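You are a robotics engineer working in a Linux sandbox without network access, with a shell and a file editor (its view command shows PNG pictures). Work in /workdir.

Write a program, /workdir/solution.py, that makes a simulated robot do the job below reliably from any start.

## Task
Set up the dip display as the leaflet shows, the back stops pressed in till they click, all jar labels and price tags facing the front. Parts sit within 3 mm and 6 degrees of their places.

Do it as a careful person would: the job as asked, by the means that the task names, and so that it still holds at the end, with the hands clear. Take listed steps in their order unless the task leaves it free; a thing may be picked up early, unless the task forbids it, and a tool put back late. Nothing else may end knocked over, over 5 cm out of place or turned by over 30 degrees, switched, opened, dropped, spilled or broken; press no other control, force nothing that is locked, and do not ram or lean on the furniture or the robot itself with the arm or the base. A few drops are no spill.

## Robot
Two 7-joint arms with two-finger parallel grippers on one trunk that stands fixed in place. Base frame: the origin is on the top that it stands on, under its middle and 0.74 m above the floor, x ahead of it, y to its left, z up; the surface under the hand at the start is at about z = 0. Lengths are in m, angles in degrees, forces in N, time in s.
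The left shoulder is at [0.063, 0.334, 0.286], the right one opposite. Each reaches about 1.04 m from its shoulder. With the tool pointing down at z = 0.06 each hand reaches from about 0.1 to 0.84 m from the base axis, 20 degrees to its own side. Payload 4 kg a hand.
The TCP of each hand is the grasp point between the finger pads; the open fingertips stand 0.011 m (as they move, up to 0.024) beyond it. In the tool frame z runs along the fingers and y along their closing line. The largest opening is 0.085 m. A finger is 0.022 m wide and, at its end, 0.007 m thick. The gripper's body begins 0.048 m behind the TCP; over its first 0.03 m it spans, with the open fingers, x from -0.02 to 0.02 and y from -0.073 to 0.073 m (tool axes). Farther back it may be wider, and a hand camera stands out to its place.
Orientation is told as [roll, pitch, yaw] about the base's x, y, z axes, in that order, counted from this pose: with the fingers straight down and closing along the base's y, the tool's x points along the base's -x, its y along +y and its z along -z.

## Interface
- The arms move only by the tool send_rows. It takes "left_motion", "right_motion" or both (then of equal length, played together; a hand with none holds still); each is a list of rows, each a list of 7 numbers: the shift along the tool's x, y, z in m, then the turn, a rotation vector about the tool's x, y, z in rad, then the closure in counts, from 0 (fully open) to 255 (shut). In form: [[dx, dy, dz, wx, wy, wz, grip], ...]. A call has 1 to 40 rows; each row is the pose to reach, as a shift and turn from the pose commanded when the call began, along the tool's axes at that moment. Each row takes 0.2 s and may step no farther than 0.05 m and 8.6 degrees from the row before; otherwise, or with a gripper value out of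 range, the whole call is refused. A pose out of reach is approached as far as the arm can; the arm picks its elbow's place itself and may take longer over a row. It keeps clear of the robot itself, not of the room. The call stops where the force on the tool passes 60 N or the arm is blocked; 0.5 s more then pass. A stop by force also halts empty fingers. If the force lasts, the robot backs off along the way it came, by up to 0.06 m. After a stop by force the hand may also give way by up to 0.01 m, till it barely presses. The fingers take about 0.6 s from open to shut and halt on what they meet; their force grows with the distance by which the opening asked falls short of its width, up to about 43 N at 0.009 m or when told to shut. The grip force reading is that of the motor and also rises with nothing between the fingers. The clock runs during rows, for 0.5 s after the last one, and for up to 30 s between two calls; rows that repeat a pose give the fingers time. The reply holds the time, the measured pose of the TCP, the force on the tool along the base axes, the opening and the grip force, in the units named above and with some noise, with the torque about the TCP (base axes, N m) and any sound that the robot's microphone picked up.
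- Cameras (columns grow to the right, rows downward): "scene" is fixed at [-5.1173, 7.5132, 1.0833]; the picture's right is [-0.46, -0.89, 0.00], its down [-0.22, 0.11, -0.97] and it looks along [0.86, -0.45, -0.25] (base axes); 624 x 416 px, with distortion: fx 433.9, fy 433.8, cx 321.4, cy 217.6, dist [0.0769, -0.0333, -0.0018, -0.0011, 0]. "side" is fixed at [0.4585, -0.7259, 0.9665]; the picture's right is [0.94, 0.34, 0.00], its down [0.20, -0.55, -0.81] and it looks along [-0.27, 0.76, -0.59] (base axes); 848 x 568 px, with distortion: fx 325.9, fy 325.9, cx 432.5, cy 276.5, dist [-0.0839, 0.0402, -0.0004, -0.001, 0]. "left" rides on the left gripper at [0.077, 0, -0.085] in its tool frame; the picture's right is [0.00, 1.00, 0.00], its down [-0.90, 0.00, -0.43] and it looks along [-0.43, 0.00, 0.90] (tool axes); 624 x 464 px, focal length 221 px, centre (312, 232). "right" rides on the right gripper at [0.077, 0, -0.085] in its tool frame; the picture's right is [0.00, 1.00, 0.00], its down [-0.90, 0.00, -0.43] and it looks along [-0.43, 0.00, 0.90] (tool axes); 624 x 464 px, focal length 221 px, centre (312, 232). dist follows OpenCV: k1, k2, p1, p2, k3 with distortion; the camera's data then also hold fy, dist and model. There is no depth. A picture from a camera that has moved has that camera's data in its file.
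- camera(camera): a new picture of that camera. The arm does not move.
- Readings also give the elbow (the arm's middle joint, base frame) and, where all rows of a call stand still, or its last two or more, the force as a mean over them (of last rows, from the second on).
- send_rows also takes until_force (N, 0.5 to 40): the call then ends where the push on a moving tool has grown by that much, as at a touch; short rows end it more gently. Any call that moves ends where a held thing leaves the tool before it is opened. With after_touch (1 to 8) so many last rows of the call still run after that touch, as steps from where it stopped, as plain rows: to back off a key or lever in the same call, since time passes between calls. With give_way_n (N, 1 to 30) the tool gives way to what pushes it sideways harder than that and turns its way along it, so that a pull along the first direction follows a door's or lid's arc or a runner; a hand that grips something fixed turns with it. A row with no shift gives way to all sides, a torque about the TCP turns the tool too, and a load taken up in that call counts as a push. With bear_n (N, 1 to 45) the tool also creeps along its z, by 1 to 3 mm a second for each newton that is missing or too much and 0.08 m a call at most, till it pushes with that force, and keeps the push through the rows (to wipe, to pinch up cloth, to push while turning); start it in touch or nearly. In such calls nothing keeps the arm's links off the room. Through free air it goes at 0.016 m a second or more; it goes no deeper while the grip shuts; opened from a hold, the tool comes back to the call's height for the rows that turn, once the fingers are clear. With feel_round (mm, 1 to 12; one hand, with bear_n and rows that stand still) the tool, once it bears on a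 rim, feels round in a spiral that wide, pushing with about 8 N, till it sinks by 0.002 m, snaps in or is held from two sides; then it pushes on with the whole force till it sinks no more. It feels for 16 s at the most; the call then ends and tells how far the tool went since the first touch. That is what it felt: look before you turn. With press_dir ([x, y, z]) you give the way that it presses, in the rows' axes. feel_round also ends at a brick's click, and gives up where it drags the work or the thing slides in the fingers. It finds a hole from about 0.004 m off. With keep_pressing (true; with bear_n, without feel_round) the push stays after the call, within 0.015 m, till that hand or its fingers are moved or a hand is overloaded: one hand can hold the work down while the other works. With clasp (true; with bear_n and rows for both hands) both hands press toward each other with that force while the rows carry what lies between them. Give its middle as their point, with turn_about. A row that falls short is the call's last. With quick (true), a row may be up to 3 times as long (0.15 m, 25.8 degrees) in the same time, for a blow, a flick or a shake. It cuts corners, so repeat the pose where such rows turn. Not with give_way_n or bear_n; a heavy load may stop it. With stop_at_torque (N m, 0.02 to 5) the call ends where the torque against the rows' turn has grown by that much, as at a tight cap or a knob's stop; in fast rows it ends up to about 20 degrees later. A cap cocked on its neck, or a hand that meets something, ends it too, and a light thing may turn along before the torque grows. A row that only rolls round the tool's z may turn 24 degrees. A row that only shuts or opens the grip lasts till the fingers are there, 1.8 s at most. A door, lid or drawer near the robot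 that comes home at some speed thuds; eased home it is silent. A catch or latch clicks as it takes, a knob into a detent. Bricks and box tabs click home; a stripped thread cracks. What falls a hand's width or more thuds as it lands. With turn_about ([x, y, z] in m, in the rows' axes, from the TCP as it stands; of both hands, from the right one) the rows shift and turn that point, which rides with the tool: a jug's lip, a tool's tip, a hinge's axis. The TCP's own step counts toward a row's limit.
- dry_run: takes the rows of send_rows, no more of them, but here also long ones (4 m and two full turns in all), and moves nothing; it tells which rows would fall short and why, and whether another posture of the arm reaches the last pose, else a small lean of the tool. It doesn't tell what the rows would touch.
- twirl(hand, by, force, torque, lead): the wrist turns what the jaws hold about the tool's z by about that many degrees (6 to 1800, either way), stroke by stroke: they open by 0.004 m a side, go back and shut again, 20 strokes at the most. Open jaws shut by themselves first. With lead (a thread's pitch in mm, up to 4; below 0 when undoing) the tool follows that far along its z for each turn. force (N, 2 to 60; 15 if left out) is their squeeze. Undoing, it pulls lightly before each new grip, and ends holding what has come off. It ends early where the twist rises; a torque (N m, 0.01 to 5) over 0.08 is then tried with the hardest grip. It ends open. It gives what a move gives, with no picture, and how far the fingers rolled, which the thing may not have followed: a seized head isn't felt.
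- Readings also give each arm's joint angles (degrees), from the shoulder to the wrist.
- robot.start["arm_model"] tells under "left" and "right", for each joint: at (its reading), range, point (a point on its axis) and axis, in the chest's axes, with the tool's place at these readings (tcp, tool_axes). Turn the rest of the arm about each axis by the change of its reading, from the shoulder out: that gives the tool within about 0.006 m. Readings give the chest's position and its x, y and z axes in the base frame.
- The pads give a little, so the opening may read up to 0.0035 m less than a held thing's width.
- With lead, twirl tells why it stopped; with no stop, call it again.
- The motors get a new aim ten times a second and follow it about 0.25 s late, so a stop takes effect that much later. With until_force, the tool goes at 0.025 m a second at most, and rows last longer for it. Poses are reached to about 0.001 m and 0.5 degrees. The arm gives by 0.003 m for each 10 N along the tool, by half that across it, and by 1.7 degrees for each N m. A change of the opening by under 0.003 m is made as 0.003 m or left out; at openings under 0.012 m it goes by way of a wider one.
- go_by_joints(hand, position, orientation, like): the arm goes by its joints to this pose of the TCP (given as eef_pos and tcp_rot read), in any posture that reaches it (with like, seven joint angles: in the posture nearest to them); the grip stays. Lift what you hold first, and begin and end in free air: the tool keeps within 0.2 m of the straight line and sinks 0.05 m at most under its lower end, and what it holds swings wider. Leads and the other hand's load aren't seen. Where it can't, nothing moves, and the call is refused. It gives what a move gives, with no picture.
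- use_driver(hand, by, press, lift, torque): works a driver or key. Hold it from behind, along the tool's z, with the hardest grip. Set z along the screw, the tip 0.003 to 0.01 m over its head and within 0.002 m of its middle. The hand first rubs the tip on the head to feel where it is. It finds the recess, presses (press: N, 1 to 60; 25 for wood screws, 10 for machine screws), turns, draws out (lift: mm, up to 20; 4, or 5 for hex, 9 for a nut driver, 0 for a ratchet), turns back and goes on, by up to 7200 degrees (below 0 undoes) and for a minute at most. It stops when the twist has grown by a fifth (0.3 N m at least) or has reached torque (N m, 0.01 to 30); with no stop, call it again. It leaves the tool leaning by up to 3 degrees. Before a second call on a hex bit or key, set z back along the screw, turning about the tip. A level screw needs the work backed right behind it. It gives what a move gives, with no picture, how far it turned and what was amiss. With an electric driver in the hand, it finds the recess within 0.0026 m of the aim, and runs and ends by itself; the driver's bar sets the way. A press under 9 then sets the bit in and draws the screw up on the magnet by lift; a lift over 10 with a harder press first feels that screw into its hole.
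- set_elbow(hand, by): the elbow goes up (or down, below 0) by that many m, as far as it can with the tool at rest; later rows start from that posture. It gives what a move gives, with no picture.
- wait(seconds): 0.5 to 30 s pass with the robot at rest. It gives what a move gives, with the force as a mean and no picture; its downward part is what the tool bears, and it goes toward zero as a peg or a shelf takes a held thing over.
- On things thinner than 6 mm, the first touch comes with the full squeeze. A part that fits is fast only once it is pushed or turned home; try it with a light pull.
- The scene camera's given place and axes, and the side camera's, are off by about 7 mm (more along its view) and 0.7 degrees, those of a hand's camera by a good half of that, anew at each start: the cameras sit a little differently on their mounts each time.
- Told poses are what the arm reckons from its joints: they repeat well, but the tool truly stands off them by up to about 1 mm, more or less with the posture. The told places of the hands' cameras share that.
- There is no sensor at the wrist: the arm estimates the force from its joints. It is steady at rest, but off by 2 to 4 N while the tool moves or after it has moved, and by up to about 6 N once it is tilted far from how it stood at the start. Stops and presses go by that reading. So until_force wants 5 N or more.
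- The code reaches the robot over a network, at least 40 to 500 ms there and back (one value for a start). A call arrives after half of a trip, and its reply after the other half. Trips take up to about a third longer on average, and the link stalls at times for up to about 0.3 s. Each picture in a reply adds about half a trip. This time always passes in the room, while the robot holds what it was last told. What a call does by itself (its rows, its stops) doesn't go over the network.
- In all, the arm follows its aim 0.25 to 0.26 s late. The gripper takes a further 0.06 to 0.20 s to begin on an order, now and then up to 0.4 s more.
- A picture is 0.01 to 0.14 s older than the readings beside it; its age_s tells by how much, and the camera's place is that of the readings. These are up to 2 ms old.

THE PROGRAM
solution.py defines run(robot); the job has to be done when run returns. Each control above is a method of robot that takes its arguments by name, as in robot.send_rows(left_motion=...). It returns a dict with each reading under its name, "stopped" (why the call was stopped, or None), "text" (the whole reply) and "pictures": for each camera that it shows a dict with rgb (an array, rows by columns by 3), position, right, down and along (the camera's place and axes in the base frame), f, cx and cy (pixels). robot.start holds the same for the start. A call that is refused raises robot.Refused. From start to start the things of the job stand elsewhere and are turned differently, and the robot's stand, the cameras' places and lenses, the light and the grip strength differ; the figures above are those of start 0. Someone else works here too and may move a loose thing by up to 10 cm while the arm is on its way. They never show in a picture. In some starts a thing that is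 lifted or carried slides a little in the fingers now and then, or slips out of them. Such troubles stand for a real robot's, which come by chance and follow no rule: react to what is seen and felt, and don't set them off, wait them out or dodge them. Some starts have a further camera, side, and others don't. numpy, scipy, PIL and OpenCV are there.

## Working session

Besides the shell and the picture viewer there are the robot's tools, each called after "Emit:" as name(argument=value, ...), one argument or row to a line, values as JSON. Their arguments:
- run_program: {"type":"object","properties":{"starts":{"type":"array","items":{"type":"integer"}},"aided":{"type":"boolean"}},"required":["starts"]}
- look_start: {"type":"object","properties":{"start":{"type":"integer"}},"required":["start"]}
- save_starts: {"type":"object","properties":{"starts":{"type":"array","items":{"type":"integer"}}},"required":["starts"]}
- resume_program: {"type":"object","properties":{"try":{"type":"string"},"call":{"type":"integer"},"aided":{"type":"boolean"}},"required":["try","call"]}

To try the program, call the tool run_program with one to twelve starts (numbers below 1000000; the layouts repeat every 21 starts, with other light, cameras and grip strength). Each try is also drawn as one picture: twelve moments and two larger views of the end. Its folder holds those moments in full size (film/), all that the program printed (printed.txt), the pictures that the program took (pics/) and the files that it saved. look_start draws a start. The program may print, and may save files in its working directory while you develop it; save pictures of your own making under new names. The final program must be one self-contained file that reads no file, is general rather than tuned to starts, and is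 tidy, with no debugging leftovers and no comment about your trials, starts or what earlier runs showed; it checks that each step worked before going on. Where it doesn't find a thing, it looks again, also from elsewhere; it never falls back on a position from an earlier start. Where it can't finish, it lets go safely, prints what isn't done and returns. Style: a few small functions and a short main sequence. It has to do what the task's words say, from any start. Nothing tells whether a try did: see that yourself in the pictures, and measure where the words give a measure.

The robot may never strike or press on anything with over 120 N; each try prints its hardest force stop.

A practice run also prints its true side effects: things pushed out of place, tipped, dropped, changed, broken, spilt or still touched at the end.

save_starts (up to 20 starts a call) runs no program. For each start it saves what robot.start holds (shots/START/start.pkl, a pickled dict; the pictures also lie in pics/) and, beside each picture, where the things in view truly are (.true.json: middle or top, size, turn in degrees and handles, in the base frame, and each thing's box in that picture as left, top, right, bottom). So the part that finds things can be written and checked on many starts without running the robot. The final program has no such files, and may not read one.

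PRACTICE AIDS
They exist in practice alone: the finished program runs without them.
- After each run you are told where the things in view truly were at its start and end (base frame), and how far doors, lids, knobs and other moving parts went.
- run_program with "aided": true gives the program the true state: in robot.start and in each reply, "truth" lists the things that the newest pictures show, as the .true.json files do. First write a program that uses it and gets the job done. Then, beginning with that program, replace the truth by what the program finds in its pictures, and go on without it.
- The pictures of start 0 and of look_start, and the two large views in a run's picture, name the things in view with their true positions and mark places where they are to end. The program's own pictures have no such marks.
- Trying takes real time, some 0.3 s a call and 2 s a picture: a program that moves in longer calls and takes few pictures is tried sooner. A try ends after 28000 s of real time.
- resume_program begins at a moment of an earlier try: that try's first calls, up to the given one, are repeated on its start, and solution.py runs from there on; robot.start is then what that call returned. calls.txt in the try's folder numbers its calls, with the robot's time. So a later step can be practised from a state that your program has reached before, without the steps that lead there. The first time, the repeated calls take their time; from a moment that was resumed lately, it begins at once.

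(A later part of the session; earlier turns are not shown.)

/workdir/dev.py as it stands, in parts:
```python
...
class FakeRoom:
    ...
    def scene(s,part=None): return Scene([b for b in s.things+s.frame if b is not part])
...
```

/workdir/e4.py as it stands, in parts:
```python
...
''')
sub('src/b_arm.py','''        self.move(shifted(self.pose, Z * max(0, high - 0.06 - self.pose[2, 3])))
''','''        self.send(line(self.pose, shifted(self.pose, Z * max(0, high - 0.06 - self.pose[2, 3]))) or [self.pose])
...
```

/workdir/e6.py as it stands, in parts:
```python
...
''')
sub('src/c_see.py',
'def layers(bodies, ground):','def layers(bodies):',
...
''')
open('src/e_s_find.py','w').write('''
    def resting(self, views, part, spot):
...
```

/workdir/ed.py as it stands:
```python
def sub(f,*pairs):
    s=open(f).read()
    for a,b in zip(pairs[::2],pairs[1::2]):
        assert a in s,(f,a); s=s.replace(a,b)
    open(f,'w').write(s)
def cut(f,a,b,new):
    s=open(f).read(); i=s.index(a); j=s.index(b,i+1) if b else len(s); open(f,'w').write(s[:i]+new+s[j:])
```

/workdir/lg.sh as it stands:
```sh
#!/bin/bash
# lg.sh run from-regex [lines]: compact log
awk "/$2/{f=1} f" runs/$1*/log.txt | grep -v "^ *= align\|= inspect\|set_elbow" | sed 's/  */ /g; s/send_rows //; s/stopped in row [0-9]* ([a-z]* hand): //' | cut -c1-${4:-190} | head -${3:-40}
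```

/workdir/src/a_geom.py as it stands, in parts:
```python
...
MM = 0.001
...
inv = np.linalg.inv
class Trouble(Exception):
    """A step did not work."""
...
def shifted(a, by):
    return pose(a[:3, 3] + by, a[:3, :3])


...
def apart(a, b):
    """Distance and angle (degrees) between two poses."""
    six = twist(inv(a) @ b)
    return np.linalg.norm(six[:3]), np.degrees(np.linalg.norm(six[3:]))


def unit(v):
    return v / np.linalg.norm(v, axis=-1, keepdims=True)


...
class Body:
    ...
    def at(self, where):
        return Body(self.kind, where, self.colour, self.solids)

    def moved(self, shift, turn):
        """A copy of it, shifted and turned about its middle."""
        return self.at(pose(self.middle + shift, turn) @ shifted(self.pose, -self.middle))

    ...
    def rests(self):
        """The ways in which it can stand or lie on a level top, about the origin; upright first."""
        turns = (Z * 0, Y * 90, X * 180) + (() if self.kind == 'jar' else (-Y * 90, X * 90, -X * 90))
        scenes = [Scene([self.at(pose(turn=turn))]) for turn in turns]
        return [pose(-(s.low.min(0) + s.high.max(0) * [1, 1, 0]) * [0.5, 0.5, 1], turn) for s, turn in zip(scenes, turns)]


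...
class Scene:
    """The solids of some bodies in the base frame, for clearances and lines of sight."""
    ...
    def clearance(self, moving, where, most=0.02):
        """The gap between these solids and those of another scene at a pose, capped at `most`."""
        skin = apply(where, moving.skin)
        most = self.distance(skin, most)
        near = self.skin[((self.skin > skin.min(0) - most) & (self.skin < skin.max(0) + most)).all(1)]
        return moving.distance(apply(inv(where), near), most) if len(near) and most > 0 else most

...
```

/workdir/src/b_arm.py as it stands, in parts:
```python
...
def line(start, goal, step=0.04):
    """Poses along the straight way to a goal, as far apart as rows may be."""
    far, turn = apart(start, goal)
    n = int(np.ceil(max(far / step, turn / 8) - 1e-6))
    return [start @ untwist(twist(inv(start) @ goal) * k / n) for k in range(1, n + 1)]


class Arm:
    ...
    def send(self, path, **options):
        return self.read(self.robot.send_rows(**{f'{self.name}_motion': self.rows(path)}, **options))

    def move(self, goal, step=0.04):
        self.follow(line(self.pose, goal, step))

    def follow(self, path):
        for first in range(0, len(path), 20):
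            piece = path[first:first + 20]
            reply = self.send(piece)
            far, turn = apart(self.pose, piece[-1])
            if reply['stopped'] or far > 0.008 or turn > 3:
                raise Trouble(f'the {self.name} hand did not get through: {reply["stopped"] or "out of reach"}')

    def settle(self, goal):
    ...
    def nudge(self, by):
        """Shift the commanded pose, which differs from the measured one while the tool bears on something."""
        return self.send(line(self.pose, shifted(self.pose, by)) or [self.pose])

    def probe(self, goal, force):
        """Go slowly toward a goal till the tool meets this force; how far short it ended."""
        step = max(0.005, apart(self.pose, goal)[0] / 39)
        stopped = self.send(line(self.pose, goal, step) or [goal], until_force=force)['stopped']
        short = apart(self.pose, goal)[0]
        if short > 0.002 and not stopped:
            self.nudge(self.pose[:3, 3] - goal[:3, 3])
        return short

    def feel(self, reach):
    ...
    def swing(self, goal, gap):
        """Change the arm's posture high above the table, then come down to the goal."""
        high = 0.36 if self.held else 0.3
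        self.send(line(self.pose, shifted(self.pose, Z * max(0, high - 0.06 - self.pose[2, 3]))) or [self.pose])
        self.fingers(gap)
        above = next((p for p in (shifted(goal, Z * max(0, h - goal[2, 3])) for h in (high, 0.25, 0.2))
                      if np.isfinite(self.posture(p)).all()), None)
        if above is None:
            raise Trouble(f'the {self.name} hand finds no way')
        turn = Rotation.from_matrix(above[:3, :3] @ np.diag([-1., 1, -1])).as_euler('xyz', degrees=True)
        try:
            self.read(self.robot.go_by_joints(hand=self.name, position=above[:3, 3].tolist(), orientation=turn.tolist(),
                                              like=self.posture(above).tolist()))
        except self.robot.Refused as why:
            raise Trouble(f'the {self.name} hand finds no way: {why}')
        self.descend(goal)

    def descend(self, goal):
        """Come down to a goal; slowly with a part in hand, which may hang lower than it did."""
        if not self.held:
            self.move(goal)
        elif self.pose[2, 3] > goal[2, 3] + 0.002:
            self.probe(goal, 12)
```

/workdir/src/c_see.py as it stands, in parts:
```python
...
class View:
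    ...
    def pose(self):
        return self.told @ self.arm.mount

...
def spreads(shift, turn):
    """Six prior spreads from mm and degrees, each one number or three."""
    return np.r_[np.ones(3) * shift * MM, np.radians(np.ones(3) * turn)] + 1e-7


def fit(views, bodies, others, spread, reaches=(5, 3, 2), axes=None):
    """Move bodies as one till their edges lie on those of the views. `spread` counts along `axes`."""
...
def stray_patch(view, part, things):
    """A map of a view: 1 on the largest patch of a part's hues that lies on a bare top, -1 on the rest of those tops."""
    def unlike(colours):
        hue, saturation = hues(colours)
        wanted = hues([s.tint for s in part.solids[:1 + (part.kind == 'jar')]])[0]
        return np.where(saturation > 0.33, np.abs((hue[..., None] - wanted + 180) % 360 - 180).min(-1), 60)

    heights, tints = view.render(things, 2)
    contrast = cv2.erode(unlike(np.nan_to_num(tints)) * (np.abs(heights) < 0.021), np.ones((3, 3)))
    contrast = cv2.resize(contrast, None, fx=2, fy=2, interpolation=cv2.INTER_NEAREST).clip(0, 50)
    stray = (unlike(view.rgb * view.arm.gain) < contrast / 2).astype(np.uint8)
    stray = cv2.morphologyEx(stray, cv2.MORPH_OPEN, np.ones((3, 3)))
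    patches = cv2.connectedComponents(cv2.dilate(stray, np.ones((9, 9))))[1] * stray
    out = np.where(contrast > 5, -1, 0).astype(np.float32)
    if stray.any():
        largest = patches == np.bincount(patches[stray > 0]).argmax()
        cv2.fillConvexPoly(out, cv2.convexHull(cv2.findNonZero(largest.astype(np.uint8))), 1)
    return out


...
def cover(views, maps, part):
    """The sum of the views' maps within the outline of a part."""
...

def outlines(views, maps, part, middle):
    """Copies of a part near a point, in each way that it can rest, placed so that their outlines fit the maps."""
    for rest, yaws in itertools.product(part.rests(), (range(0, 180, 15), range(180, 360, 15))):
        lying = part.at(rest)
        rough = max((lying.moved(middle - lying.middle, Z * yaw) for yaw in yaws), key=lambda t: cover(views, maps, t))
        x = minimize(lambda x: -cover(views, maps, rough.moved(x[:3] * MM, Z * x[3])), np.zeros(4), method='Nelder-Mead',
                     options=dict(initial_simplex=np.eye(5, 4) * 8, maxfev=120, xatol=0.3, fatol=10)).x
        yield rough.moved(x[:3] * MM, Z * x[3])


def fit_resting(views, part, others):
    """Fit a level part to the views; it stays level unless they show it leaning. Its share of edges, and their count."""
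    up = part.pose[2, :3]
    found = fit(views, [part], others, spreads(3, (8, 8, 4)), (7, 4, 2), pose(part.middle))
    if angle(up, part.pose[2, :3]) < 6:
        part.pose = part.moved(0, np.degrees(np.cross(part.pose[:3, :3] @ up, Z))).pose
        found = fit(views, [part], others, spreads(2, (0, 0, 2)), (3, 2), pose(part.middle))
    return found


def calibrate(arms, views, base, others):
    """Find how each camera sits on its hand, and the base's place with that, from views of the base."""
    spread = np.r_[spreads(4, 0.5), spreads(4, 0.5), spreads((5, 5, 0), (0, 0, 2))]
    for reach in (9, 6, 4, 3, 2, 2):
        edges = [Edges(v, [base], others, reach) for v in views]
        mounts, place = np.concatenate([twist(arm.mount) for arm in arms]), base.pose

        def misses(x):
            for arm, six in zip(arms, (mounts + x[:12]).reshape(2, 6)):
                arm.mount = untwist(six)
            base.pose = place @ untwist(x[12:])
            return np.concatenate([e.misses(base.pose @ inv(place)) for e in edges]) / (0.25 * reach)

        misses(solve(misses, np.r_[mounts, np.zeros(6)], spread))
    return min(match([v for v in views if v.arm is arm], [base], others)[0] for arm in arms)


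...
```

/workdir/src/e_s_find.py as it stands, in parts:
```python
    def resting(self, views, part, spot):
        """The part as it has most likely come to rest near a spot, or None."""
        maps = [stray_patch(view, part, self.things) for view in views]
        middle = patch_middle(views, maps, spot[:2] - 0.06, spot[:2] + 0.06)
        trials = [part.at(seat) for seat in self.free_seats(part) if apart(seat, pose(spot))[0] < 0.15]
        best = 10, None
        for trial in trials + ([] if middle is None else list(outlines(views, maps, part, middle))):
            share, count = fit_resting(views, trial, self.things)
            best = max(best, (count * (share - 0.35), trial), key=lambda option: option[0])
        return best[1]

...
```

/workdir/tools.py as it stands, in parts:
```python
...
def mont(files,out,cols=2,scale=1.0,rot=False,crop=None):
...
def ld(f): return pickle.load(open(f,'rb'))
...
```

```bash
cd /workdir && ./lg.sh 025_start44 '> fill' 400 190 | grep -v "^ *#.* t=.* left 1[02] \|^ *#.* t=.* right 1[02] \|look #\|= face\|check_label\|= resting\|!! fill\|!! pick" | cut -c1-190 | head -75
```

```text
> fill #75 t=100 red jar@[ 1.5 68. 20. ]/0
 = next_move red jar@[335.2 -94.6 -0. ]/-40 [291.8 267.8 20. ]/-0.0 -> 0.541 red jar@[335.2 -94.6 -0. ]/-40 left grasp(w46 [ 3. -1. 82.] lean10) [291.8 267.8 20. ]/-0.0 (0.3s)
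 > pick #88 t=132 left red jar@[335.2 -94.6 -0. ]/-40 grasp(w46 [ 3. -1. 82.] lean10)
 #103 dry left hand would fall short: row 7, 8, 9, 10, 11 (row 7: the arm is stretched; short by 0.026 m and 0.0 degrees; no clear posture r
 #104 dry left hand would fall short: row 7, 8, 9, 10, 11 (row 7: joint 4, 6 at its end (1 is at the shoulder); short by 0.029 m and 0.0 deg
 #105 dry left hand would fall short: row 13, 14, 15, 16, 17 (row 13: joint 4, 6 at its end (1 is at the shoulder); short by 0.01 m and 0.0 
 #106 dry left hand would fall short: row 7, 8, 9, 10, 11, 12, 13, 14, 15, 16, 17 (row 7: joint 4, 6 at its end (1 is at the shoulder); shor
 #107 dry left hand would fall short: row 6, 7, 8, 9, 10, 11, 12, 13, 14, 15, 16, 17 (row 6: the arm is stretched; short by 0.006 m and 0.0 
 > swing #107 t=149 left [ 321.5 -347.4 156. ]/-55.1 None
 !! swing: Trouble the left hand finds no way
Mishap: the left hand finds no way
> set_aside #108 t=151 left
 #112 t=159 left 8 [ 361.1 -107.3 82.9] F [0.9, -0.4, -0.5] gap 0.0452 touch 
= set_aside -> red jar@[ 359.7 -105. -0.1]/-40 (0.1s)
> refind #114 t=161 red jar@[ 359.7 -105. -0.1]/-40
 FOUND red jar@[ 359.4 -104.8 -0.7]/-171 (array([-0.4, -0.2, 0.7]), np.float64(127.8), 0)
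> fill #132 t=176 red jar@[ 1.5 68. 20. ]/0
 = next_move red jar@[ 359.4 -104.8 -0.7]/-44 [291.8 267.8 20. ]/-0.0 -> 0.657 red jar@[ 359.4 -104.8 -0.7]/-44 left grasp(w46 [ 2. -1. 82.] lean10) [291.8 267.8 20. ]/-0.0 (0.1s)
 > pick #136 t=182 left red jar@[ 359.4 -104.8 -0.7]/-44 grasp(w46 [ 2. -1. 82.] lean10)
 > put #148 t=196 left [291.8 267.8 20. ]/-0.0
> fill #166 t=216 yellow jar@[ 1.5 0. 20. ]/0
 = next_move yellow jar@[429.9 8.2 0. ]/-18 [291.6 199.5 19.5]/-0.1 -> 0.334 yellow jar@[429.9 8.2 0. ]/-18 left grasp(w46 [ 2. -1. 82.] lean10) [291.6 199.5 19.5]/-0.1 (0.1s)
 > pick #166 t=216 left yellow jar@[429.9 8.2 0. ]/-18 grasp(w46 [ 2. -1. 82.] lean10)
Mishap: the fingers missed the yellow jar
> fill #179 t=230 yellow jar@[ 1.5 0. 20. ]/0
 = next_move yellow jar@[429.5 7.5 -1.3]/-18 [291.6 199.5 19.5]/-0.1 -> 0.339 yellow jar@[429.5 7.5 -1.3]/-18 left grasp(w46 [ 2. -2. 82.] lean10) [291.6 199.5 19.5]/-0.1 (0.2s)
 > pick #179 t=230 left yellow jar@[429.5 7.5 -1.3]/-18 grasp(w46 [ 2. -2. 82.] lean10)
Mishap: the yellow jar has been moved
> refind #183 t=232 yellow jar@[429.5 7.5 -1.3]/-18
 FOUND yellow jar@[489.6 61.3 -0.5]/-3 (array([-0.6, 0.7, 0.5]), np.float64(-12.5), 0)
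> fill #201 t=248 green jar@[ 1.5 -68. 20. ]/0
 = next_move green jar@[335. -9.7 -0. ]/57 [291.6 131.5 19.5]/-0.1 -> 0.0937 green jar@[335. -9.7 -0. ]/57 left grasp(w46 [ 0. 0. 83.] lean0) [291.6 131.5 19.5]/-0.1 (0.1s)
 > pick #201 t=248 left green jar@[335. -9.7 -0. ]/57 grasp(w46 [ 0. 0. 83.] lean0)
 > put #213 t=264 left [291.6 131.5 19.5]/-0.1
> fill #231 t=283 yellow jar@[ 1.5 0. 20. ]/0
 = next_move yellow jar@[489.6 61.3 -0.5]/-15 [291.7 199.9 19.4]/-0.0 -> 0.779 yellow jar@[489.6 61.3 -0.5]/-15 left grasp(w46 [ 0. 0. 83.] lean0) [291.7 199.9 19.4]/-0.0 (0.4s)
 > pick #231 t=283 left yellow jar@[489.6 61.3 -0.5]/-15 grasp(w46 [ 0. 0. 83.] lean0)
INJECT drop yellow jar
Mishap: the yellow jar was dropped on purpose
> refind #252 t=309 yellow jar@[418.3 -22.7 43.9]/-31 up[0.54 0.67 0.51]
 FOUND yellow jar@[405.7 -37.6 26.4]/125 up[-0.99 -0.13 0. ] (array([-0.1, 0.4, 0.5]), np.float64(-89.7), 90)
> fill #270 t=327 yellow jar@[ 1.5 0. 20. ]/0
 = next_move yellow jar@[ 340.1 -216.9 -0. ]/15 [291.7 199.9 19.4]/-0.0 -> 0.341 yellow jar@[ 340.1 -216.9 -0. ]/15 right grasp(w46 [ 1. -2. 82.] lean10) [291.7 199.9 19.4]/-0.0 (0.1s)
 > pick #278 t=340 right yellow jar@[ 340.1 -216.9 -0. ]/15 grasp(w46 [ 1. -2. 82.] lean10)
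 > put #289 t=352 right [291.7 199.9 19.4]/-0.0
> check #316 t=392 
> fill #320 t=396 red tag@[-114. 68. 5.]/0
 = next_move red tag@[179.2 -33.9 5. ]/-22 [176.2 268. 5.9]/-0.1 -> 0.575 red tag@[179.2 -33.9 5. ]/-22 right grasp(w9 [ 0. 0. 44.] lean1) [176.2 268. 5.9]/-0.1 (1.3s)
 > pick #320 t=396 right red tag@[179.2 -33.9 5. ]/-22 grasp(w9 [ 0. 0. 44.] lean1)
INJECT drop red tag
Mishap: the red tag was dropped on purpose
> refind #336 t=414 red tag@[198.9 -52.2 67.7]/-21 up[0.57 0.01 0.82]
 FOUND red tag@[215.5 -32.6 21.7]/8 up[ 1. -0. 0.] (array([ 0.5, -0. , 1.4]), np.float64(-12.5), 90)
> fill #354 t=431 red tag@[-114. 68. 5.]/0
 = next_move red tag@[215.5 -32.6 21.7]/8 up[ 1. -0. 0.] [176.2 268. 5.9]/-0.1 -> -6.21 red tag@[215.5 -32.6 21.7]/8 up[ 1. -0. 0.] right grasp(w56 [21. 0. 33.] lean69) [ 440. -345.2 0. ]/-9
 > pick #354 t=431 right red tag@[215.5 -32.6 21.7]/8 up[ 1. -0. 0.] grasp(w56 [21. 0. 33.] lean69)
 > put #366 t=469 right [ 440. -345.2 0. ]/-90.0
 > refind #379 t=492 red tag@[ 440. -345.2 0. ]/-90
 FOUND red tag@[ 440.1 -345.9 0.2]/-90 (array([-0.1, -0.2, -0.2]), np.float64(-0.3), 0)
> fill #397 t=510 red tag@[-114. 68. 5.]/0
 = next_move red tag@[ 440.1 -345.9 0.2]/-90 [176.2 268. 5.9]/-0.1 -> 0.595 red tag@[ 440.1 -345.9 0.2]/-90 right grasp(w9 [ 0. -1. 44.] lean4) [176.2 268. 5.9]/-0.1 (1.1s)
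 > pick #397 t=510 right red tag@[ 440.1 -345.9 0.2]/-90 grasp(w9 [ 0. -1. 44.] lean4)
 > put #409 t=526 right [176.2 268. 5.9]/-0.1
 = insert right [176.3 266.5 48.9]/90.0 1.14e-16 -> None (0.0s)
 > press #422 t=546 red tag@[176.2 268. 5.3]/0
> fill #433 t=557 yellow tag@[-114. 0. 5.]/0
 = next_move yellow tag@[ 151.3 -103.4 5.6]/-22 [176.2 200.3 5.2]/-0.1 -> 1.34 yellow tag@[ 151.3 -103.4 5.6]/-22 right grasp(w9 [ 0. 3. 43.] lean11) [176.2 200.3 5.2]/-0.1 (1.1s)
 > pick #433 t=557 right yellow tag@[ 151.3 -103.4 5.6]/-22 grasp(w9 [ 0. 3. 43.] lean11)
INJECT drop yellow tag
Mishap: the yellow tag was dropped on purpose
> refind #450 t=575 yellow tag@[ 176. -112.6 67. ]/-25 up[0.54 0.2 0.82]
 FOUND yellow tag@[177.5 -98. 21.6]/7 up[ 1. -0. 0.] (array([-0.5, -0.4, 1.5]), np.float64(-11.2), 90)
> fill #469 t=597 yellow tag@[-114. 0. 5.]/0
 = next_move yellow tag@[177.5 -98. 21.6]/7 up[ 1. -0. 0.] [176.2 200.3 5.2]/-0.1 -> -6.11 yellow tag@[177.5 -98. 21.6]/7 up[ 1. -0. 0.] right grasp(w56 [18. 1. 45.] lean69) [ 440. -345.2 0.
 > pick #469 t=597 right yellow tag@[177.5 -98. 21.6]/7 up[ 1. -0. 0.] grasp(w56 [18. 1. 45.] lean69)
```

```bash
cd /workdir && ./lg.sh 025_start44 'INJECT drop green tag' 400 190 | grep -v "^ *#.* t=.* left 1[02] \|^ *#.* t=.* right 1[02] \|look #\|= face\|check_label\|= resting\|!! fill\|!! pick" | cut -c1-190 | head -8; echo; ./lg.sh 025_start49 'INJECT drop green tag' 600 190 | grep -v "^ *#.* t=.* left 1[02] \|^ *#.* t=.* right 1[02] \|look #\|= face\|check_label\|= resting\|!! fill\|> fill" | cut -c1-200 | head -90
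```

```text
INJECT drop green tag
Mishap: the green tag was dropped on purpose
> refind #568 t=752 green tag@[ 121.5 -204.4 72.1]/-17 up[ 0.33 -0.47 0.82]
 FOUND green tag@[ -14.7 -240.9 3.9]/-22 up[ 1. 0. -0.] (array([-0.1, 0.3, 1.1]), np.float64(133.8), 90)
> fill #592 t=797 green tag@[-114. -68. 5.]/0
 = next_move green tag@[ -14.7 -240.9 3.9]/-22 up[ 1. 0. -0.] [176.1 132.2 5.2]/-0.1 -> inf None None None None (7.6s)
Mishap: no hand can bring the green tag to its place
> fill #592 t=797 green tag@[-114. -68. 5.]/0

INJECT drop green tag
 !! pick: Lost the green tag was dropped on purpose
Mishap: the green tag was dropped on purpose
> refind #346 t=450 green tag@[ 140.9 -510.9 76.1]/-9 up[-0.47 -0.32 0.82]
 FOUND green tag@[ 138.7 -407.7 -25.7]/-143 up[-0.11 0.03 0.99] (array([-14.5, -7.5, 9.8]), np.float64(0.1), 90)
 = next_move green tag@[ 138.7 -407.7 -25.7]/-143 up[-0.11 0.03 0.99] [ 175.8 -168.1 4.2]/-0.1 -> 36.3 green tag@[ 138.7 -407.7 -25.7]/-143 up[-0.11 0.03 0.99] left grasp(w56 [-15. -1. 46.] 
 > pick #370 t=486 left green tag@[ 138.7 -407.7 -25.7]/-143 up[-0.11 0.03 0.99] grasp(w56 [-15. -1. 46.] lean56)
 #382 t=538 left [ 167.2 -383.9 53.7] F [3.1, 20.4, 28.8] gap 0.062 
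 !! pick: Trouble the left hand did not get through: out of reach
Mishap: the left hand did not get through: out of reach
 = next_move yellow tag@[ 179.6 -421.4 5.2]/-4 [ 175.9 -100.1 4.3]/-0.1 -> 2.78 yellow tag@[ 179.6 -421.4 5.2]/-4 left grasp(w9 [ 0. 5. 54.] lean16) [ 175.9 -100.1 4.3]/-0.1 (1.2s)
 > pick #382 t=538 left yellow tag@[ 179.6 -421.4 5.2]/-4 grasp(w9 [ 0. 5. 54.] lean16)
 !! pick: Trouble the left hand did not get through: out of reach
Mishap: the left hand did not get through: out of reach
 = next_move yellow tag@[ 179.6 -421.4 5.2]/-4 [ 175.9 -100.1 4.3]/-0.1 -> 5.77 yellow tag@[ 179.6 -421.4 5.2]/-4 right grasp(w56 [ 7. 0. 51.] lean19) [ 175.9 -100.1 4.3]/-0.1 (1.2s)
 > pick #384 t=541 right yellow tag@[ 179.6 -421.4 5.2]/-4 grasp(w56 [ 7. 0. 51.] lean19)
INJECT drop yellow tag
 !! pick: Lost the yellow tag was dropped on purpose
Mishap: the yellow tag was dropped on purpose
> refind #407 t=576 yellow tag@[ 153.6 -408.3 73.3]/-3 up[-0.56 0.05 0.82]
 FOUND yellow tag@[ 221.7 -403.1 50.8]/166 up[ 0.04 0.26 -0.96] (array([-5.3, -6.4, 8.5]), np.float64(-170.1), 155)
 = next_move red tag@[ 184.2 -347.8 5. ]/-4 [175.9 -32.1 4.5]/-0.1 -> 3.63 red tag@[ 184.2 -347.8 5. ]/-4 left grasp(w56 [ 1. 0. 50.] lean4) [175.9 -32.1 4.5]/-0.1 (1.3s)
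 > pick #471 t=665 left red tag@[ 184.2 -347.8 5. ]/-4 grasp(w56 [ 1. 0. 50.] lean4)
 #475 dry left hand would fall short: row 22, 23, 24, 25, 26, 27, 28 (row 22: joint 6 at its end (1 is at the shoulder); short by 0.02 m and
 #476 dry left hand would fall short: row 22, 23, 24, 25, 26, 27, 28 (row 22: joint 6 at its end (1 is at the shoulder); short by 0.031 m an
INJECT drop red tag
 !! pick: Lost the red tag was dropped on purpose
Mishap: the red tag was dropped on purpose
> refind #494 t=703 red tag@[ 163.4 -357.2 69.7]/-10 up[-0.4 -0.41 0.82]
 FOUND red tag@[ 167.3 -375. 22.1]/130 up[-1. 0. -0.] (array([-1.8, -0.2, 0.9]), np.float64(-143.3), 90)
 = next_move red tag@[ 167.3 -375. 22.1]/130 up[-1. 0. -0.] [175.9 -32.1 4.5]/-0.1 -> 3.37 red tag@[ 167.3 -375. 22.1]/130 up[-1. 0. -0.] right grasp(w56 [-13. 0. 43.] lean31) [400. 120. 0.]
 > pick #517 t=731 right red tag@[ 167.3 -375. 22.1]/130 up[-1. 0. -0.] grasp(w56 [-13. 0. 43.] lean31)
 #521 t=750 right [ 242.2 -393. 83.6] F [2.1, -0.3, 48.3] gap 0.0627 
 !! pick: Trouble the right hand did not get through: out of reach
Mishap: the right hand did not get through: out of reach
 = next_move green tag@[ 138.8 -407.6 -25.7]/-143 up[-0.11 0.03 0.99] [ 175.8 -168.1 4.2]/-0.1 -> 48.8 green tag@[ 138.8 -407.6 -25.7]/-143 up[-0.11 0.03 0.99] right grasp(w56 [-15. -1. 46.]
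 > pick #521 t=750 right green tag@[ 138.8 -407.6 -25.7]/-143 up[-0.11 0.03 0.99] grasp(w56 [-15. -1. 46.] lean56)
 !! pick: Trouble the right hand did not get through: out of reach
Mishap: the right hand did not get through: out of reach
 = next_move green tag@[ 138.8 -407.6 -25.7]/-143 up[-0.11 0.03 0.99] [ 175.8 -168.1 4.2]/-0.1 -> 72.6 green tag@[ 138.8 -407.6 -25.7]/-143 up[-0.11 0.03 0.99] left grasp(w56 [-17. 1. 42.] l
 > pick #523 t=781 left green tag@[ 138.8 -407.6 -25.7]/-143 up[-0.11 0.03 0.99] grasp(w56 [-17. 1. 42.] lean71)
 #533 t=833 left [ 181.7 -378.8 62.9] F [1.0, 3.1, 1.5] gap 0.0612 the force on the tool passed its limit at 60 N (the readings are from after the stop) 
 !! pick: Trouble the left hand did not get through: the force on the tool passed its limit at 60 N (the readings are from after the stop); the commanded pose is now the measured one
Mishap: the left hand did not get through: the force on the tool passed its limit at 60 N (the readings are from after the stop); the commanded pose is now the measured one
 = next_move yellow tag@[ 221.7 -403.1 50.8]/166 up[ 0.04 0.26 -0.96] [ 175.9 -100.1 4.3]/-0.1 -> 20.8 yellow tag@[ 221.7 -403.1 50.8]/166 up[ 0.04 0.26 -0.96] left grasp(w9 [ 0. 5. 29.] lea
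 > pick #533 t=833 left yellow tag@[ 221.7 -403.1 50.8]/166 up[ 0.04 0.26 -0.96] grasp(w9 [ 0. 5. 29.] lean111)
 #538 t=869 left [ 236.1 -363.5 68.2] F [2.2, -2.2, 20.6] gap 0.0196 
 !! pick: Trouble the left hand did not get through: out of reach
Mishap: the left hand did not get through: out of reach
 = next_move yellow tag@[ 221.7 -403.1 50.8]/166 up[ 0.04 0.26 -0.96] [ 175.9 -100.1 4.3]/-0.1 -> 29.3 yellow tag@[ 221.7 -403.1 50.8]/166 up[ 0.04 0.26 -0.96] right grasp(w9 [ 0. 5. 29.] le
 > pick #538 t=869 right yellow tag@[ 221.7 -403.1 50.8]/166 up[ 0.04 0.26 -0.96] grasp(w9 [ 0. 5. 29.] lean111)
 !! pick: Trouble the left hand did not get through: out of reach
Mishap: the left hand did not get through: out of reach
 = next_move red tag@[ 167.3 -375. 22.1]/130 up[-1. 0. -0.] [175.9 -32.1 4.5]/-0.1 -> 14 red tag@[ 167.3 -375. 22.1]/130 up[-1. 0. -0.] right grasp(w56 [-17. 0. 38.] lean71) [280. 360. 0.]/1
 > pick #540 t=901 right red tag@[ 167.3 -375. 22.1]/130 up[-1. 0. -0.] grasp(w56 [-17. 0. 38.] lean71)
 !! pick: Trouble the fingers missed the red tag
Mishap: the fingers missed the red tag
 = next_move red tag@[ 167.1 -373.9 21.8]/130 up[-1. 0. -0.] [175.9 -32.1 4.5]/-0.1 -> 12.2 red tag@[ 167.1 -373.9 21.8]/130 up[-1. 0. -0.] right grasp(w56 [-17. 0. 40.] lean46) [280. 360. 0
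 > pick #554 t=931 right red tag@[ 167.1 -373.9 21.8]/130 up[-1. 0. -0.] grasp(w56 [-17. 0. 40.] lean46)
 #558 t=940 right [ 231. -390.1 77.1] F [-8.6, 0.2, 20.8] gap 0.062 
 !! pick: Trouble the right hand did not get through: out of reach
Mishap: the right hand did not get through: out of reach
 = next_move green tag@[ 138.8 -407.6 -25.7]/-143 up[-0.11 0.03 0.99] [ 175.8 -168.1 4.2]/-0.1 -> inf None None None None (53.7s)
Mishap: no hand can bring the green tag to its place
 = next_move green tag@[ 138.8 -407.6 -25.7]/-143 up[-0.11 0.03 0.99] [ 175.8 -168.1 4.2]/-0.1 -> 36.6 green tag@[ 138.8 -407.6 -25.7]/-143 up[-0.11 0.03 0.99] left grasp(w56 [-15. -1. 46.] 
 > pick #558 t=940 left green tag@[ 138.8 -407.6 -25.7]/-143 up[-0.11 0.03 0.99] grasp(w56 [-15. -1. 46.] lean56)
 !! pick: Trouble the left hand did not get through: out of reach
Mishap: the left hand did not get through: out of reach
 = next_move yellow tag@[ 221.7 -403.1 50.8]/166 up[ 0.04 0.26 -0.96] [ 175.9 -100.1 4.3]/-0.1 -> 20.8 yellow tag@[ 221.7 -403.1 50.8]/166 up[ 0.04 0.26 -0.96] left grasp(w9 [ 0. 5. 29.] lea
 > pick #572 t=995 left yellow tag@[ 221.7 -403.1 50.8]/166 up[ 0.04 0.26 -0.96] grasp(w9 [ 0. 5. 29.] lean111)
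 !! pick: Trouble the left hand did not get through: out of reach
Mishap: the left hand did not get through: out of reach
 = next_move yellow tag@[ 221.7 -403.1 50.8]/166 up[ 0.04 0.26 -0.96] [ 175.9 -100.1 4.3]/-0.1 -> 29.3 yellow tag@[ 221.7 -403.1 50.8]/166 up[ 0.04 0.26 -0.96] right grasp(w9 [ 0. 5. 29.] le
 > pick #574 t=1026 right yellow tag@[ 221.7 -403.1 50.8]/166 up[ 0.04 0.26 -0.96] grasp(w9 [ 0. 5. 29.] lean111)
 #588 t=1084 right [ 231.8 -368. 49.7] F [7.1, 7.4, 30.9] gap 0.0191 
 !! pick: Trouble the right hand did not get through: out of reach
Mishap: the right hand did not get through: out of reach
 = next_move red tag@[ 167.1 -373.9 21.8]/130 up[-1. 0. -0.] [175.9 -32.1 4.5]/-0.1 -> 5.01 red tag@[ 167.1 -373.9 21.8]/130 up[-1. 0. -0.] right grasp(w56 [-13. 0. 43.] lean31) [400. 120. 0
 > pick #588 t=1084 right red tag@[ 167.1 -373.9 21.8]/130 up[-1. 0. -0.] grasp(w56 [-13. 0. 43.] lean31)
 !! pick: Trouble the right hand did not get through: out of reach
Mishap: the right hand did not get through: out of reach
 = next_move red tag@[ 167.1 -373.9 21.8]/130 up[-1. 0. -0.] [175.9 -32.1 4.5]/-0.1 -> 12.2 red tag@[ 167.1 -373.9 21.8]/130 up[-1. 0. -0.] right grasp(w56 [-17. 0. 40.] lean46) [280. 360. 0
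 > pick #590 t=1098 right red tag@[ 167.1 -373.9 21.8]/130 up[-1. 0. -0.] grasp(w56 [-17. 0. 40.] lean46)
 #595 t=1112 right [ 231.4 -390. 76.4] F [-7.8, -4.6, 22.0] gap 0.0625 
 #597 t=1113 right [ 217.5 -386.6 60.7] F [-17.0, -2.1, 28.9] gap 0.064 
 !! pick: Trouble the fingers missed the red tag
Mishap: the fingers missed the red tag
 = next_move green tag@[ 140.8 -405.3 -26.5]/-144 up[-0.11 0.03 0.99] [ 175.8 -168.1 4.2]/-0.1 -> 30.6 green tag@[ 140.8 -405.3 -26.5]/-144 up[-0.11 0.03 0.99] left grasp(w56 [-13. -1. 49.] 
 > pick #599 t=1115 left green tag@[ 140.8 -405.3 -26.5]/-144 up[-0.11 0.03 0.99] grasp(w56 [-13. -1. 49.] lean46)
 !! pick: Trouble the fingers missed the green tag
```

```bash
cd /workdir && awk '/^--- 335 /,/^--- 337 /' runs/024_start49/texts.txt | cut -c1-420 | grep -v "^right\|chest\|torque\|grip_force" ; awk '/^--- 381 /,/^--- 385 /' runs/025_start49/texts.txt | cut -c1-420 | grep -v "^right\|chest\|torque\|grip_force\|allow"; awk '/^--- 520 /,/^--- 524 /' runs/025_start49/texts.txt | cut -c1-420 | grep -v "^left\|chest\|torque\|grip_force\|allow"; OMP_NUM_THREADS=1 python t50.py 025_start49,025_start44
```

```text
--- 335 send_rows [('left_motion', 4)]
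t: 495.3
left_eef_pos: [0.1688, -0.4625, 0.1535]
left_tcp_rot: [0.0, 25.4, 86.3]
left_ft_force: [2.4, 2.2, 1.0]
left_finger_gap: 0.0288
left_joint angles: [79.0, 59.7, -2.6, 42.3, -4.6, 53.4, 15.8]
left_elbow: [0.1351, -0.025, 0.498]
left hand out of reach, approached as far as the arm can: row 2 (row 2: the arm would meet the other arm; short by 0.007 m and 0.0 degrees)
left joints allow a turn about the tool's z of: [0.0, -10.0]
--- 336 send_rows [('left_motion', 3)]
t: 496.5
left_eef_pos: [0.1689, -0.4627, 0.1533]
left_tcp_rot: [0.0, 25.4, 86.3]
left_ft_force: [2.3, 1.9, 1.8]
left_finger_gap: 0.0288
left_joint angles: [78.9, 59.7, -2.7, 42.3, -4.6, 53.3, 15.9]
left_elbow: [0.1351, -0.025, 0.498]
left hand out of reach, approached as far as the arm can: row 1 (row 1: the arm would meet the other arm; short by 0.029 m and 0.0 degrees)
left joints allow a turn about the tool's z of: [0.0, -10.0]
--- 381 camera [('camera', 'left')]
taken
--- 382 send_rows [('left_motion', 1)]
t: 538.4
left_eef_pos: [0.1672, -0.3839, 0.0537]
left_tcp_rot: [7.5, -48.8, -141.7]
left_ft_force: [3.1, 20.4, 28.8]
left_finger_gap: 0.062
left_joint angles: [70.3, 63.5, 12.9, 71.6, -79.4, 56.1, -52.7]
left_elbow: [0.1921, -0.0232, 0.4719]
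--- 383 dry_run [('left_motion', 24)]
every row is in reach
--- 384 send_rows [('left_motion', 2)]
t: 541.0
left_eef_pos: [0.1607, -0.389, 0.1134]
left_tcp_rot: [2.1, -49.4, -139.8]
left_ft_force: [0.3, 1.9, 0.3]
left_finger_gap: 0.0612
left_joint angles: [71.1, 60.4, 15.6, 65.6, -73.5, 64.0, -64.5]
left_elbow: [0.1839, -0.015, 0.492]
--- 385 dry_run [('left_motion', 28)]
--- 520 send_rows [('right_motion', 9)]
t: 749.3
right_eef_pos: [0.2472, -0.3935, 0.1374]
right_tcp_rot: [-0.3, -58.6, 167.1]
right_ft_force: [-1.4, -1.0, 0.6]
right_finger_gap: 0.0612
right_joint angles: [-17.1, 47.0, -1.9, 103.7, 2.8, 87.9, 0.2]
right_elbow: [0.353, -0.425, 0.573]
--- 521 send_rows [('right_motion', 2)]
t: 750.3
right_eef_pos: [0.2422, -0.393, 0.0836]
right_tcp_rot: [5.1, -62.4, 162.7]
right_ft_force: [2.1, -0.3, 48.3]
right_finger_gap: 0.0627
right_joint angles: [-15.2, 56.4, -0.7, 102.0, 3.3, 84.1, -1.9]
right_elbow: [0.3971, -0.4272, 0.5181]
--- 522 dry_run [('right_motion', 12)]
every row is in reach
--- 523 send_rows [('right_motion', 2)]
t: 781.4
right_eef_pos: [0.2419, -0.3955, 0.125]
right_tcp_rot: [0.0, -58.9, 166.8]
right_ft_force: [-2.9, -0.4, 0.3]
right_finger_gap: 0.0612
right_joint angles: [-17.0, 48.5, -1.3, 104.5, 3.1, 85.9, 0.5]
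right_elbow: [0.3599, -0.4269, 0.5651]
--- 524 dry_run [('right_motion', 16)]
025_start49 0 yellow jar top [402. 119.  30.] match 0.86 161 (array([400.6, 119.1,  36.2]), 11, array([ 0., -0.,  1.])) | true [400. 119.  37.] -25.0 0 1.5s
025_start49 1 red jar top [ 381. -341.   30.] match 0.94 224 (array([ 376.2, -347.5,   35.6]), 3, array([ 0., -0.,  1.])) | true [ 376. -347.   37.] -39.0 0 1.6s
025_start49 2 red jar top [398. 117.  30.] match 0.95 228 (array([399.9, 119.2,  35.7]), 7, array([ 0., -0.,  1.])) | true [400. 119.  37.] -36.0 0 1.6s
025_start49 3 green tag top [ 137. -419.   30.] match 0.66 259 (array([ 134.1, -408.6,   -5.2]), -144, array([-0., -0.,  1.])) | true [ 122. -416.    5.] 217.0 90 2.6s
025_start49 4 yellow tag top [ 220. -397.   30.] match 0.00 0 None | true [ 217. -404.   39.] -4.0 155 2.7s
025_start49 5 red tag top [ 188. -378.   30.] match 0.78 478 (array([ 187.8, -379.8,   22.1]), 129, array([-1.,  0., -0.])) | true [ 186. -380.   23.] -13.0 90 2.9s
025_start44 0 red jar top [ 359. -104.   30.] match 0.96 228 (array([ 359.4, -104.8,   36.3]), -171, array([ 0., -0.,  1.])) | true [ 359. -105.   37.] -43.0 0 1.6s
025_start44 1 yellow jar top [480.  64.  30.] match 0.78 161 (array([489.7,  61.4,  36.5]), -8, array([0., 0., 1.])) | true [489.  62.  37.] -15.0 0 1.7s
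025_start44 2 yellow jar top [372. -60.  30.] match 0.78 178 (array([375.3, -58.8,  26.4]), 109, array([-1., -0., -0.])) | true [375. -58.  27.] 35.0 90 1.5s
025_start44 3 red tag top [193. -30.  30.] match 0.71 201 (array([194.5, -31. ,  21.6]), 8, array([ 1., -0.,  0.])) | true [195. -31.  23.] -4.0 90 2.6s
025_start44 4 red tag top [ 437. -348.   30.] match 0.97 323 (array([ 440.1, -345.8,   21.2]), -90, array([-0.,  0.,  1.])) | true [ 440. -346.   21.] -90.0 0 2.3s
025_start44 5 yellow tag top [157. -97.  30.] match 0.83 225 (array([156.5, -96.6,  21.5]), 6, array([ 1., -0.,  0.])) | true [156. -97.  23.] -4.0 90 2.8s
025_start44 6 yellow tag top [ 440. -344.   30.] match 0.76 323 (array([ 440.3, -345.2,   20.4]), -89, array([-0., -0.,  1.])) | true [ 440. -345.   21.] 270.0 0 2.3s
025_start44 7 green tag top [   5. -254.   30.] match 0.95 295 (array([  -6.9, -260.3,    3.9]), -20, array([ 1.,  0., -0.])) | true [  -7. -260.    5.] 112.0 90 2.2s
```

View /workdir/m1.png

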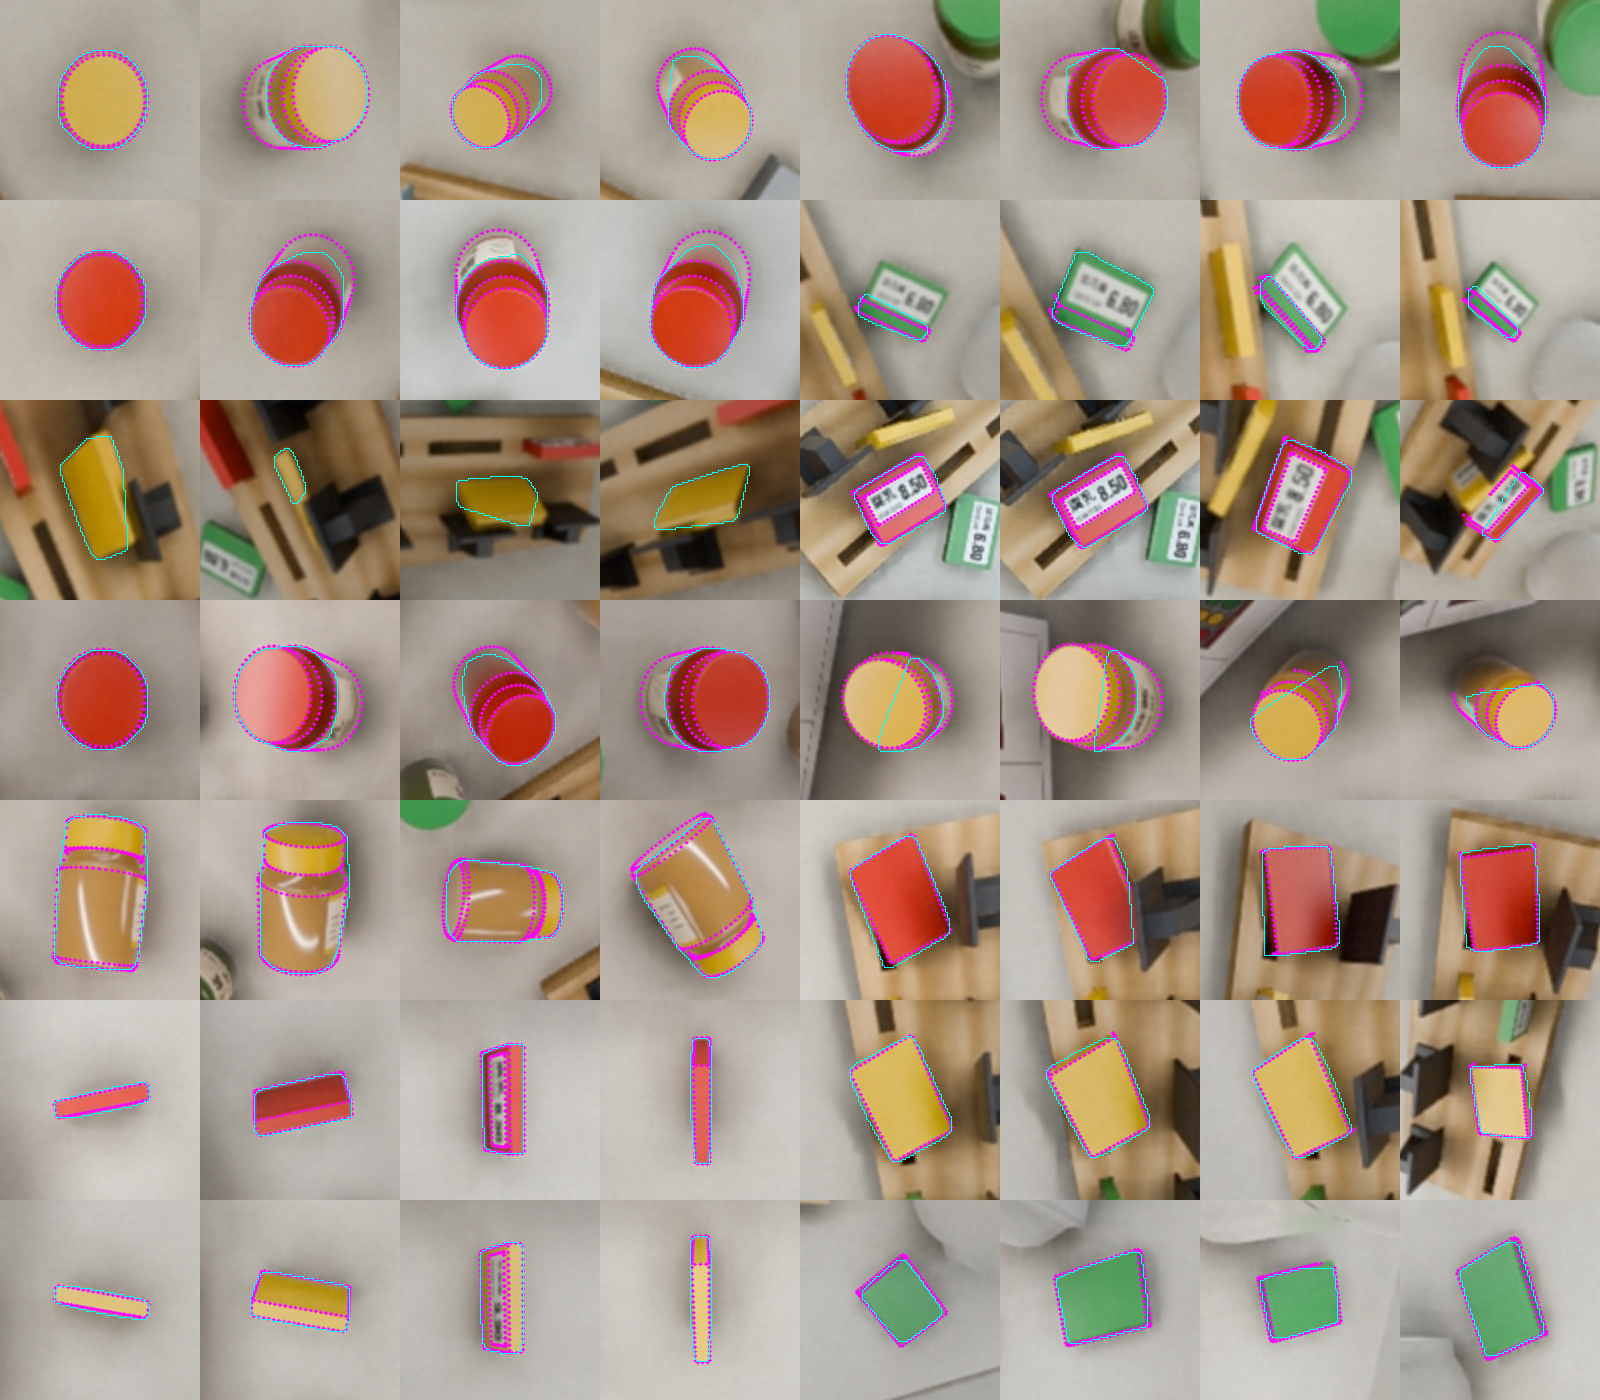

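```bash
cd /workdir && cat > e7.py <<'EOF'
from ed import *
sub('src/c_see.py',
"        return np.where(saturation > 0.33, np.abs((hue[..., None] - wanted + 180) % 360 - 180).min(-1), 60)\n",
"        coloured = saturation > np.where(np.abs(hue - 35) < 22, 0.33, 0.2)  # shadows on the table are brownish\n"
"        return np.where(coloured, np.abs((hue[..., None] - wanted + 180) % 360 - 180).min(-1), 60)\n",
"cv2.MORPH_OPEN, np.ones((3, 3)))","cv2.MORPH_OPEN, np.ones((2, 2)))")
cut('src/c_see.py','def outlines(','def calibrate(','''def outlines(views, maps, part, middle):
    """Copies of a part near a point, from each way that it can rest, placed so that their outlines fit the maps."""
    for rest, yaws in itertools.product(part.rests(), (range(0, 180, 15), range(180, 360, 15))):
        lying = part.at(rest)
        rough = max((lying.moved(middle - lying.middle, Z * yaw) for yaw in yaws), key=lambda t: cover(views, maps, t))
        x = minimize(lambda x: -cover(views, maps, rough.moved(x[:3] * MM, 2 * x[3:])), np.zeros(6), method='Nelder-Mead',
                     options=dict(initial_simplex=np.eye(7, 6) * 8, maxfev=200, xatol=0.3, fatol=10)).x
        yield rough.moved(x[:3] * MM, 2 * x[3:])


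def fit_resting(views, part, others):
    """Fit a part to the views, as level unless they show it leaning; its share of edges, and their count."""
    fit(views, [part], others, spreads(3, 8), (7, 4, 2), pose(part.middle))
    up = part.pose[2, :3]
    part.pose = part.moved(0, np.degrees(np.cross(part.pose[:3, :3] @ unit(up * (np.abs(up) > 0.1)), Z))).pose
    return fit(views, [part], others, spreads(2, (0, 0, 2)), (3, 2), pose(part.middle))


''')
sub('src/e_s_find.py',
'''        best = 10, None
''','''        best, scene = (10, None), self.scene()
''',
'''            best = max(best, (count * (share - 0.35), trial), key=lambda option: option[0])
''','''            if abs(scene.clearance(Scene([trial]), pose())) < 0.004:
                best = max(best, (count * (share - 0.35), trial), key=lambda option: option[0])
''')
sub('src/b_arm.py',
'''    def follow(self, path):
        for first in range(0, len(path), 20):
            piece = path[first:first + 20]
            reply = self.send(piece)
            far, turn = apart(self.pose, piece[-1])
            if reply['stopped'] or far > 0.008 or turn > 3:
                raise Trouble(f'the {self.name} hand did not get through: {reply["stopped"] or "out of reach"}')
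''','''    def attempt(self, path, slack=0.008, **options):
        """Follow a path as far as the arm can; whether it got through. If not, the rest is no longer commanded."""
        stopped = self.send(path, **options)['stopped']
        far, turn = apart(self.pose, path[-1])
        if not stopped and (far > slack or turn > 3):
            self.send(line(self.pose, self.pose @ inv(path[-1]) @ self.pose))
        return not stopped and far <= slack and turn <= 3

    def follow(self, path):
        for first in range(0, len(path), 20):
            if not self.attempt(path[first:first + 20]):
                raise Trouble(f'the {self.name} hand did not get through')
''',
'''        step = max(0.005, apart(self.pose, goal)[0] / 39)
        stopped = self.send(line(self.pose, goal, step) or [goal], until_force=force)['stopped']
        short = apart(self.pose, goal)[0]
        if short > 0.002 and not stopped:
            self.nudge(self.pose[:3, 3] - goal[:3, 3])
        return short
''','''        self.attempt(line(self.pose, goal, max(0.005, apart(self.pose, goal)[0] / 39)) or [goal], 0.002, until_force=force)
        return apart(self.pose, goal)[0]
''',
'self.send(line(self.pose, shifted(self.pose, Z * max(0, high - 0.06 - self.pose[2, 3]))) or [self.pose])',
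'self.attempt(line(self.pose, shifted(self.pose, Z * max(0.001, high - 0.06 - self.pose[2, 3]))))',
'''        """Come down to a goal; slowly with a part in hand, which may hang lower than it did."""
        if not self.held:
            self.move(goal)
        elif self.pose[2, 3] > goal[2, 3] + 0.002:
            self.probe(goal, 12)
''','''        """Come down to a goal; slowly among the things, or with a part in hand, which may hang lower than it did."""
        if not self.held:
            self.move(shifted(goal, Z * max(0, min(0.13, self.pose[2, 3]) - goal[2, 3])))
        if self.pose[2, 3] > goal[2, 3] + 0.002 and self.probe(goal, 12) > 0.008 and not self.held:
            raise Trouble(f'something is in the way of the {self.name} hand')
''')
EOF
python e7.py; OMP_NUM_THREADS=1 python t50.py 025_start49,025_start44,024_start44,024_start49; python - <<'EOF'
from tools import *
s=ld('shots/5/start.pkl'); print(s['arm_model']['right']['range'], s['arm_model']['left']['range'])
mont(['shots/5/pics/000_scene.png']+[f for f in ['shots/5/pics/000_side.png','shots/13/pics/000_side.png','shots/16/pics/000_side.png'] if __import__('os').path.exists(f)][:1],'m2.png',2,1.0)
EOF
```

```text
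[[-175.0, 175.0], [-126.0, 126.0], [-175.0, 175.0], [2.0, 145.0], [-175.0, 175.0], [-117.0, 117.0], [-175.0, 175.0]] [[-175.0, 175.0], [-126.0, 126.0], [-175.0, 175.0], [2.0, 145.0], [-175.0, 175.0], [-117.0, 117.0], [-175.0, 175.0]]Traceback (most recent call last):
  File "/workdir/t50.py", line 28, in <module>
    f=R(W).resting(V[1:],part,mid); m=match(V[1:],[f],W) if f else (0,0)
  File "/workdir/built.py", line 1279, in resting
    best, scene = (10, None), self.scene()
                              ~~~~~~~~~~^^
  File "/workdir/built.py", line 1159, in scene
    return Scene(self.others(without) + self.frame)
                                        ^^^^^^^^^^
AttributeError: 'R' object has no attribute 'frame'
```

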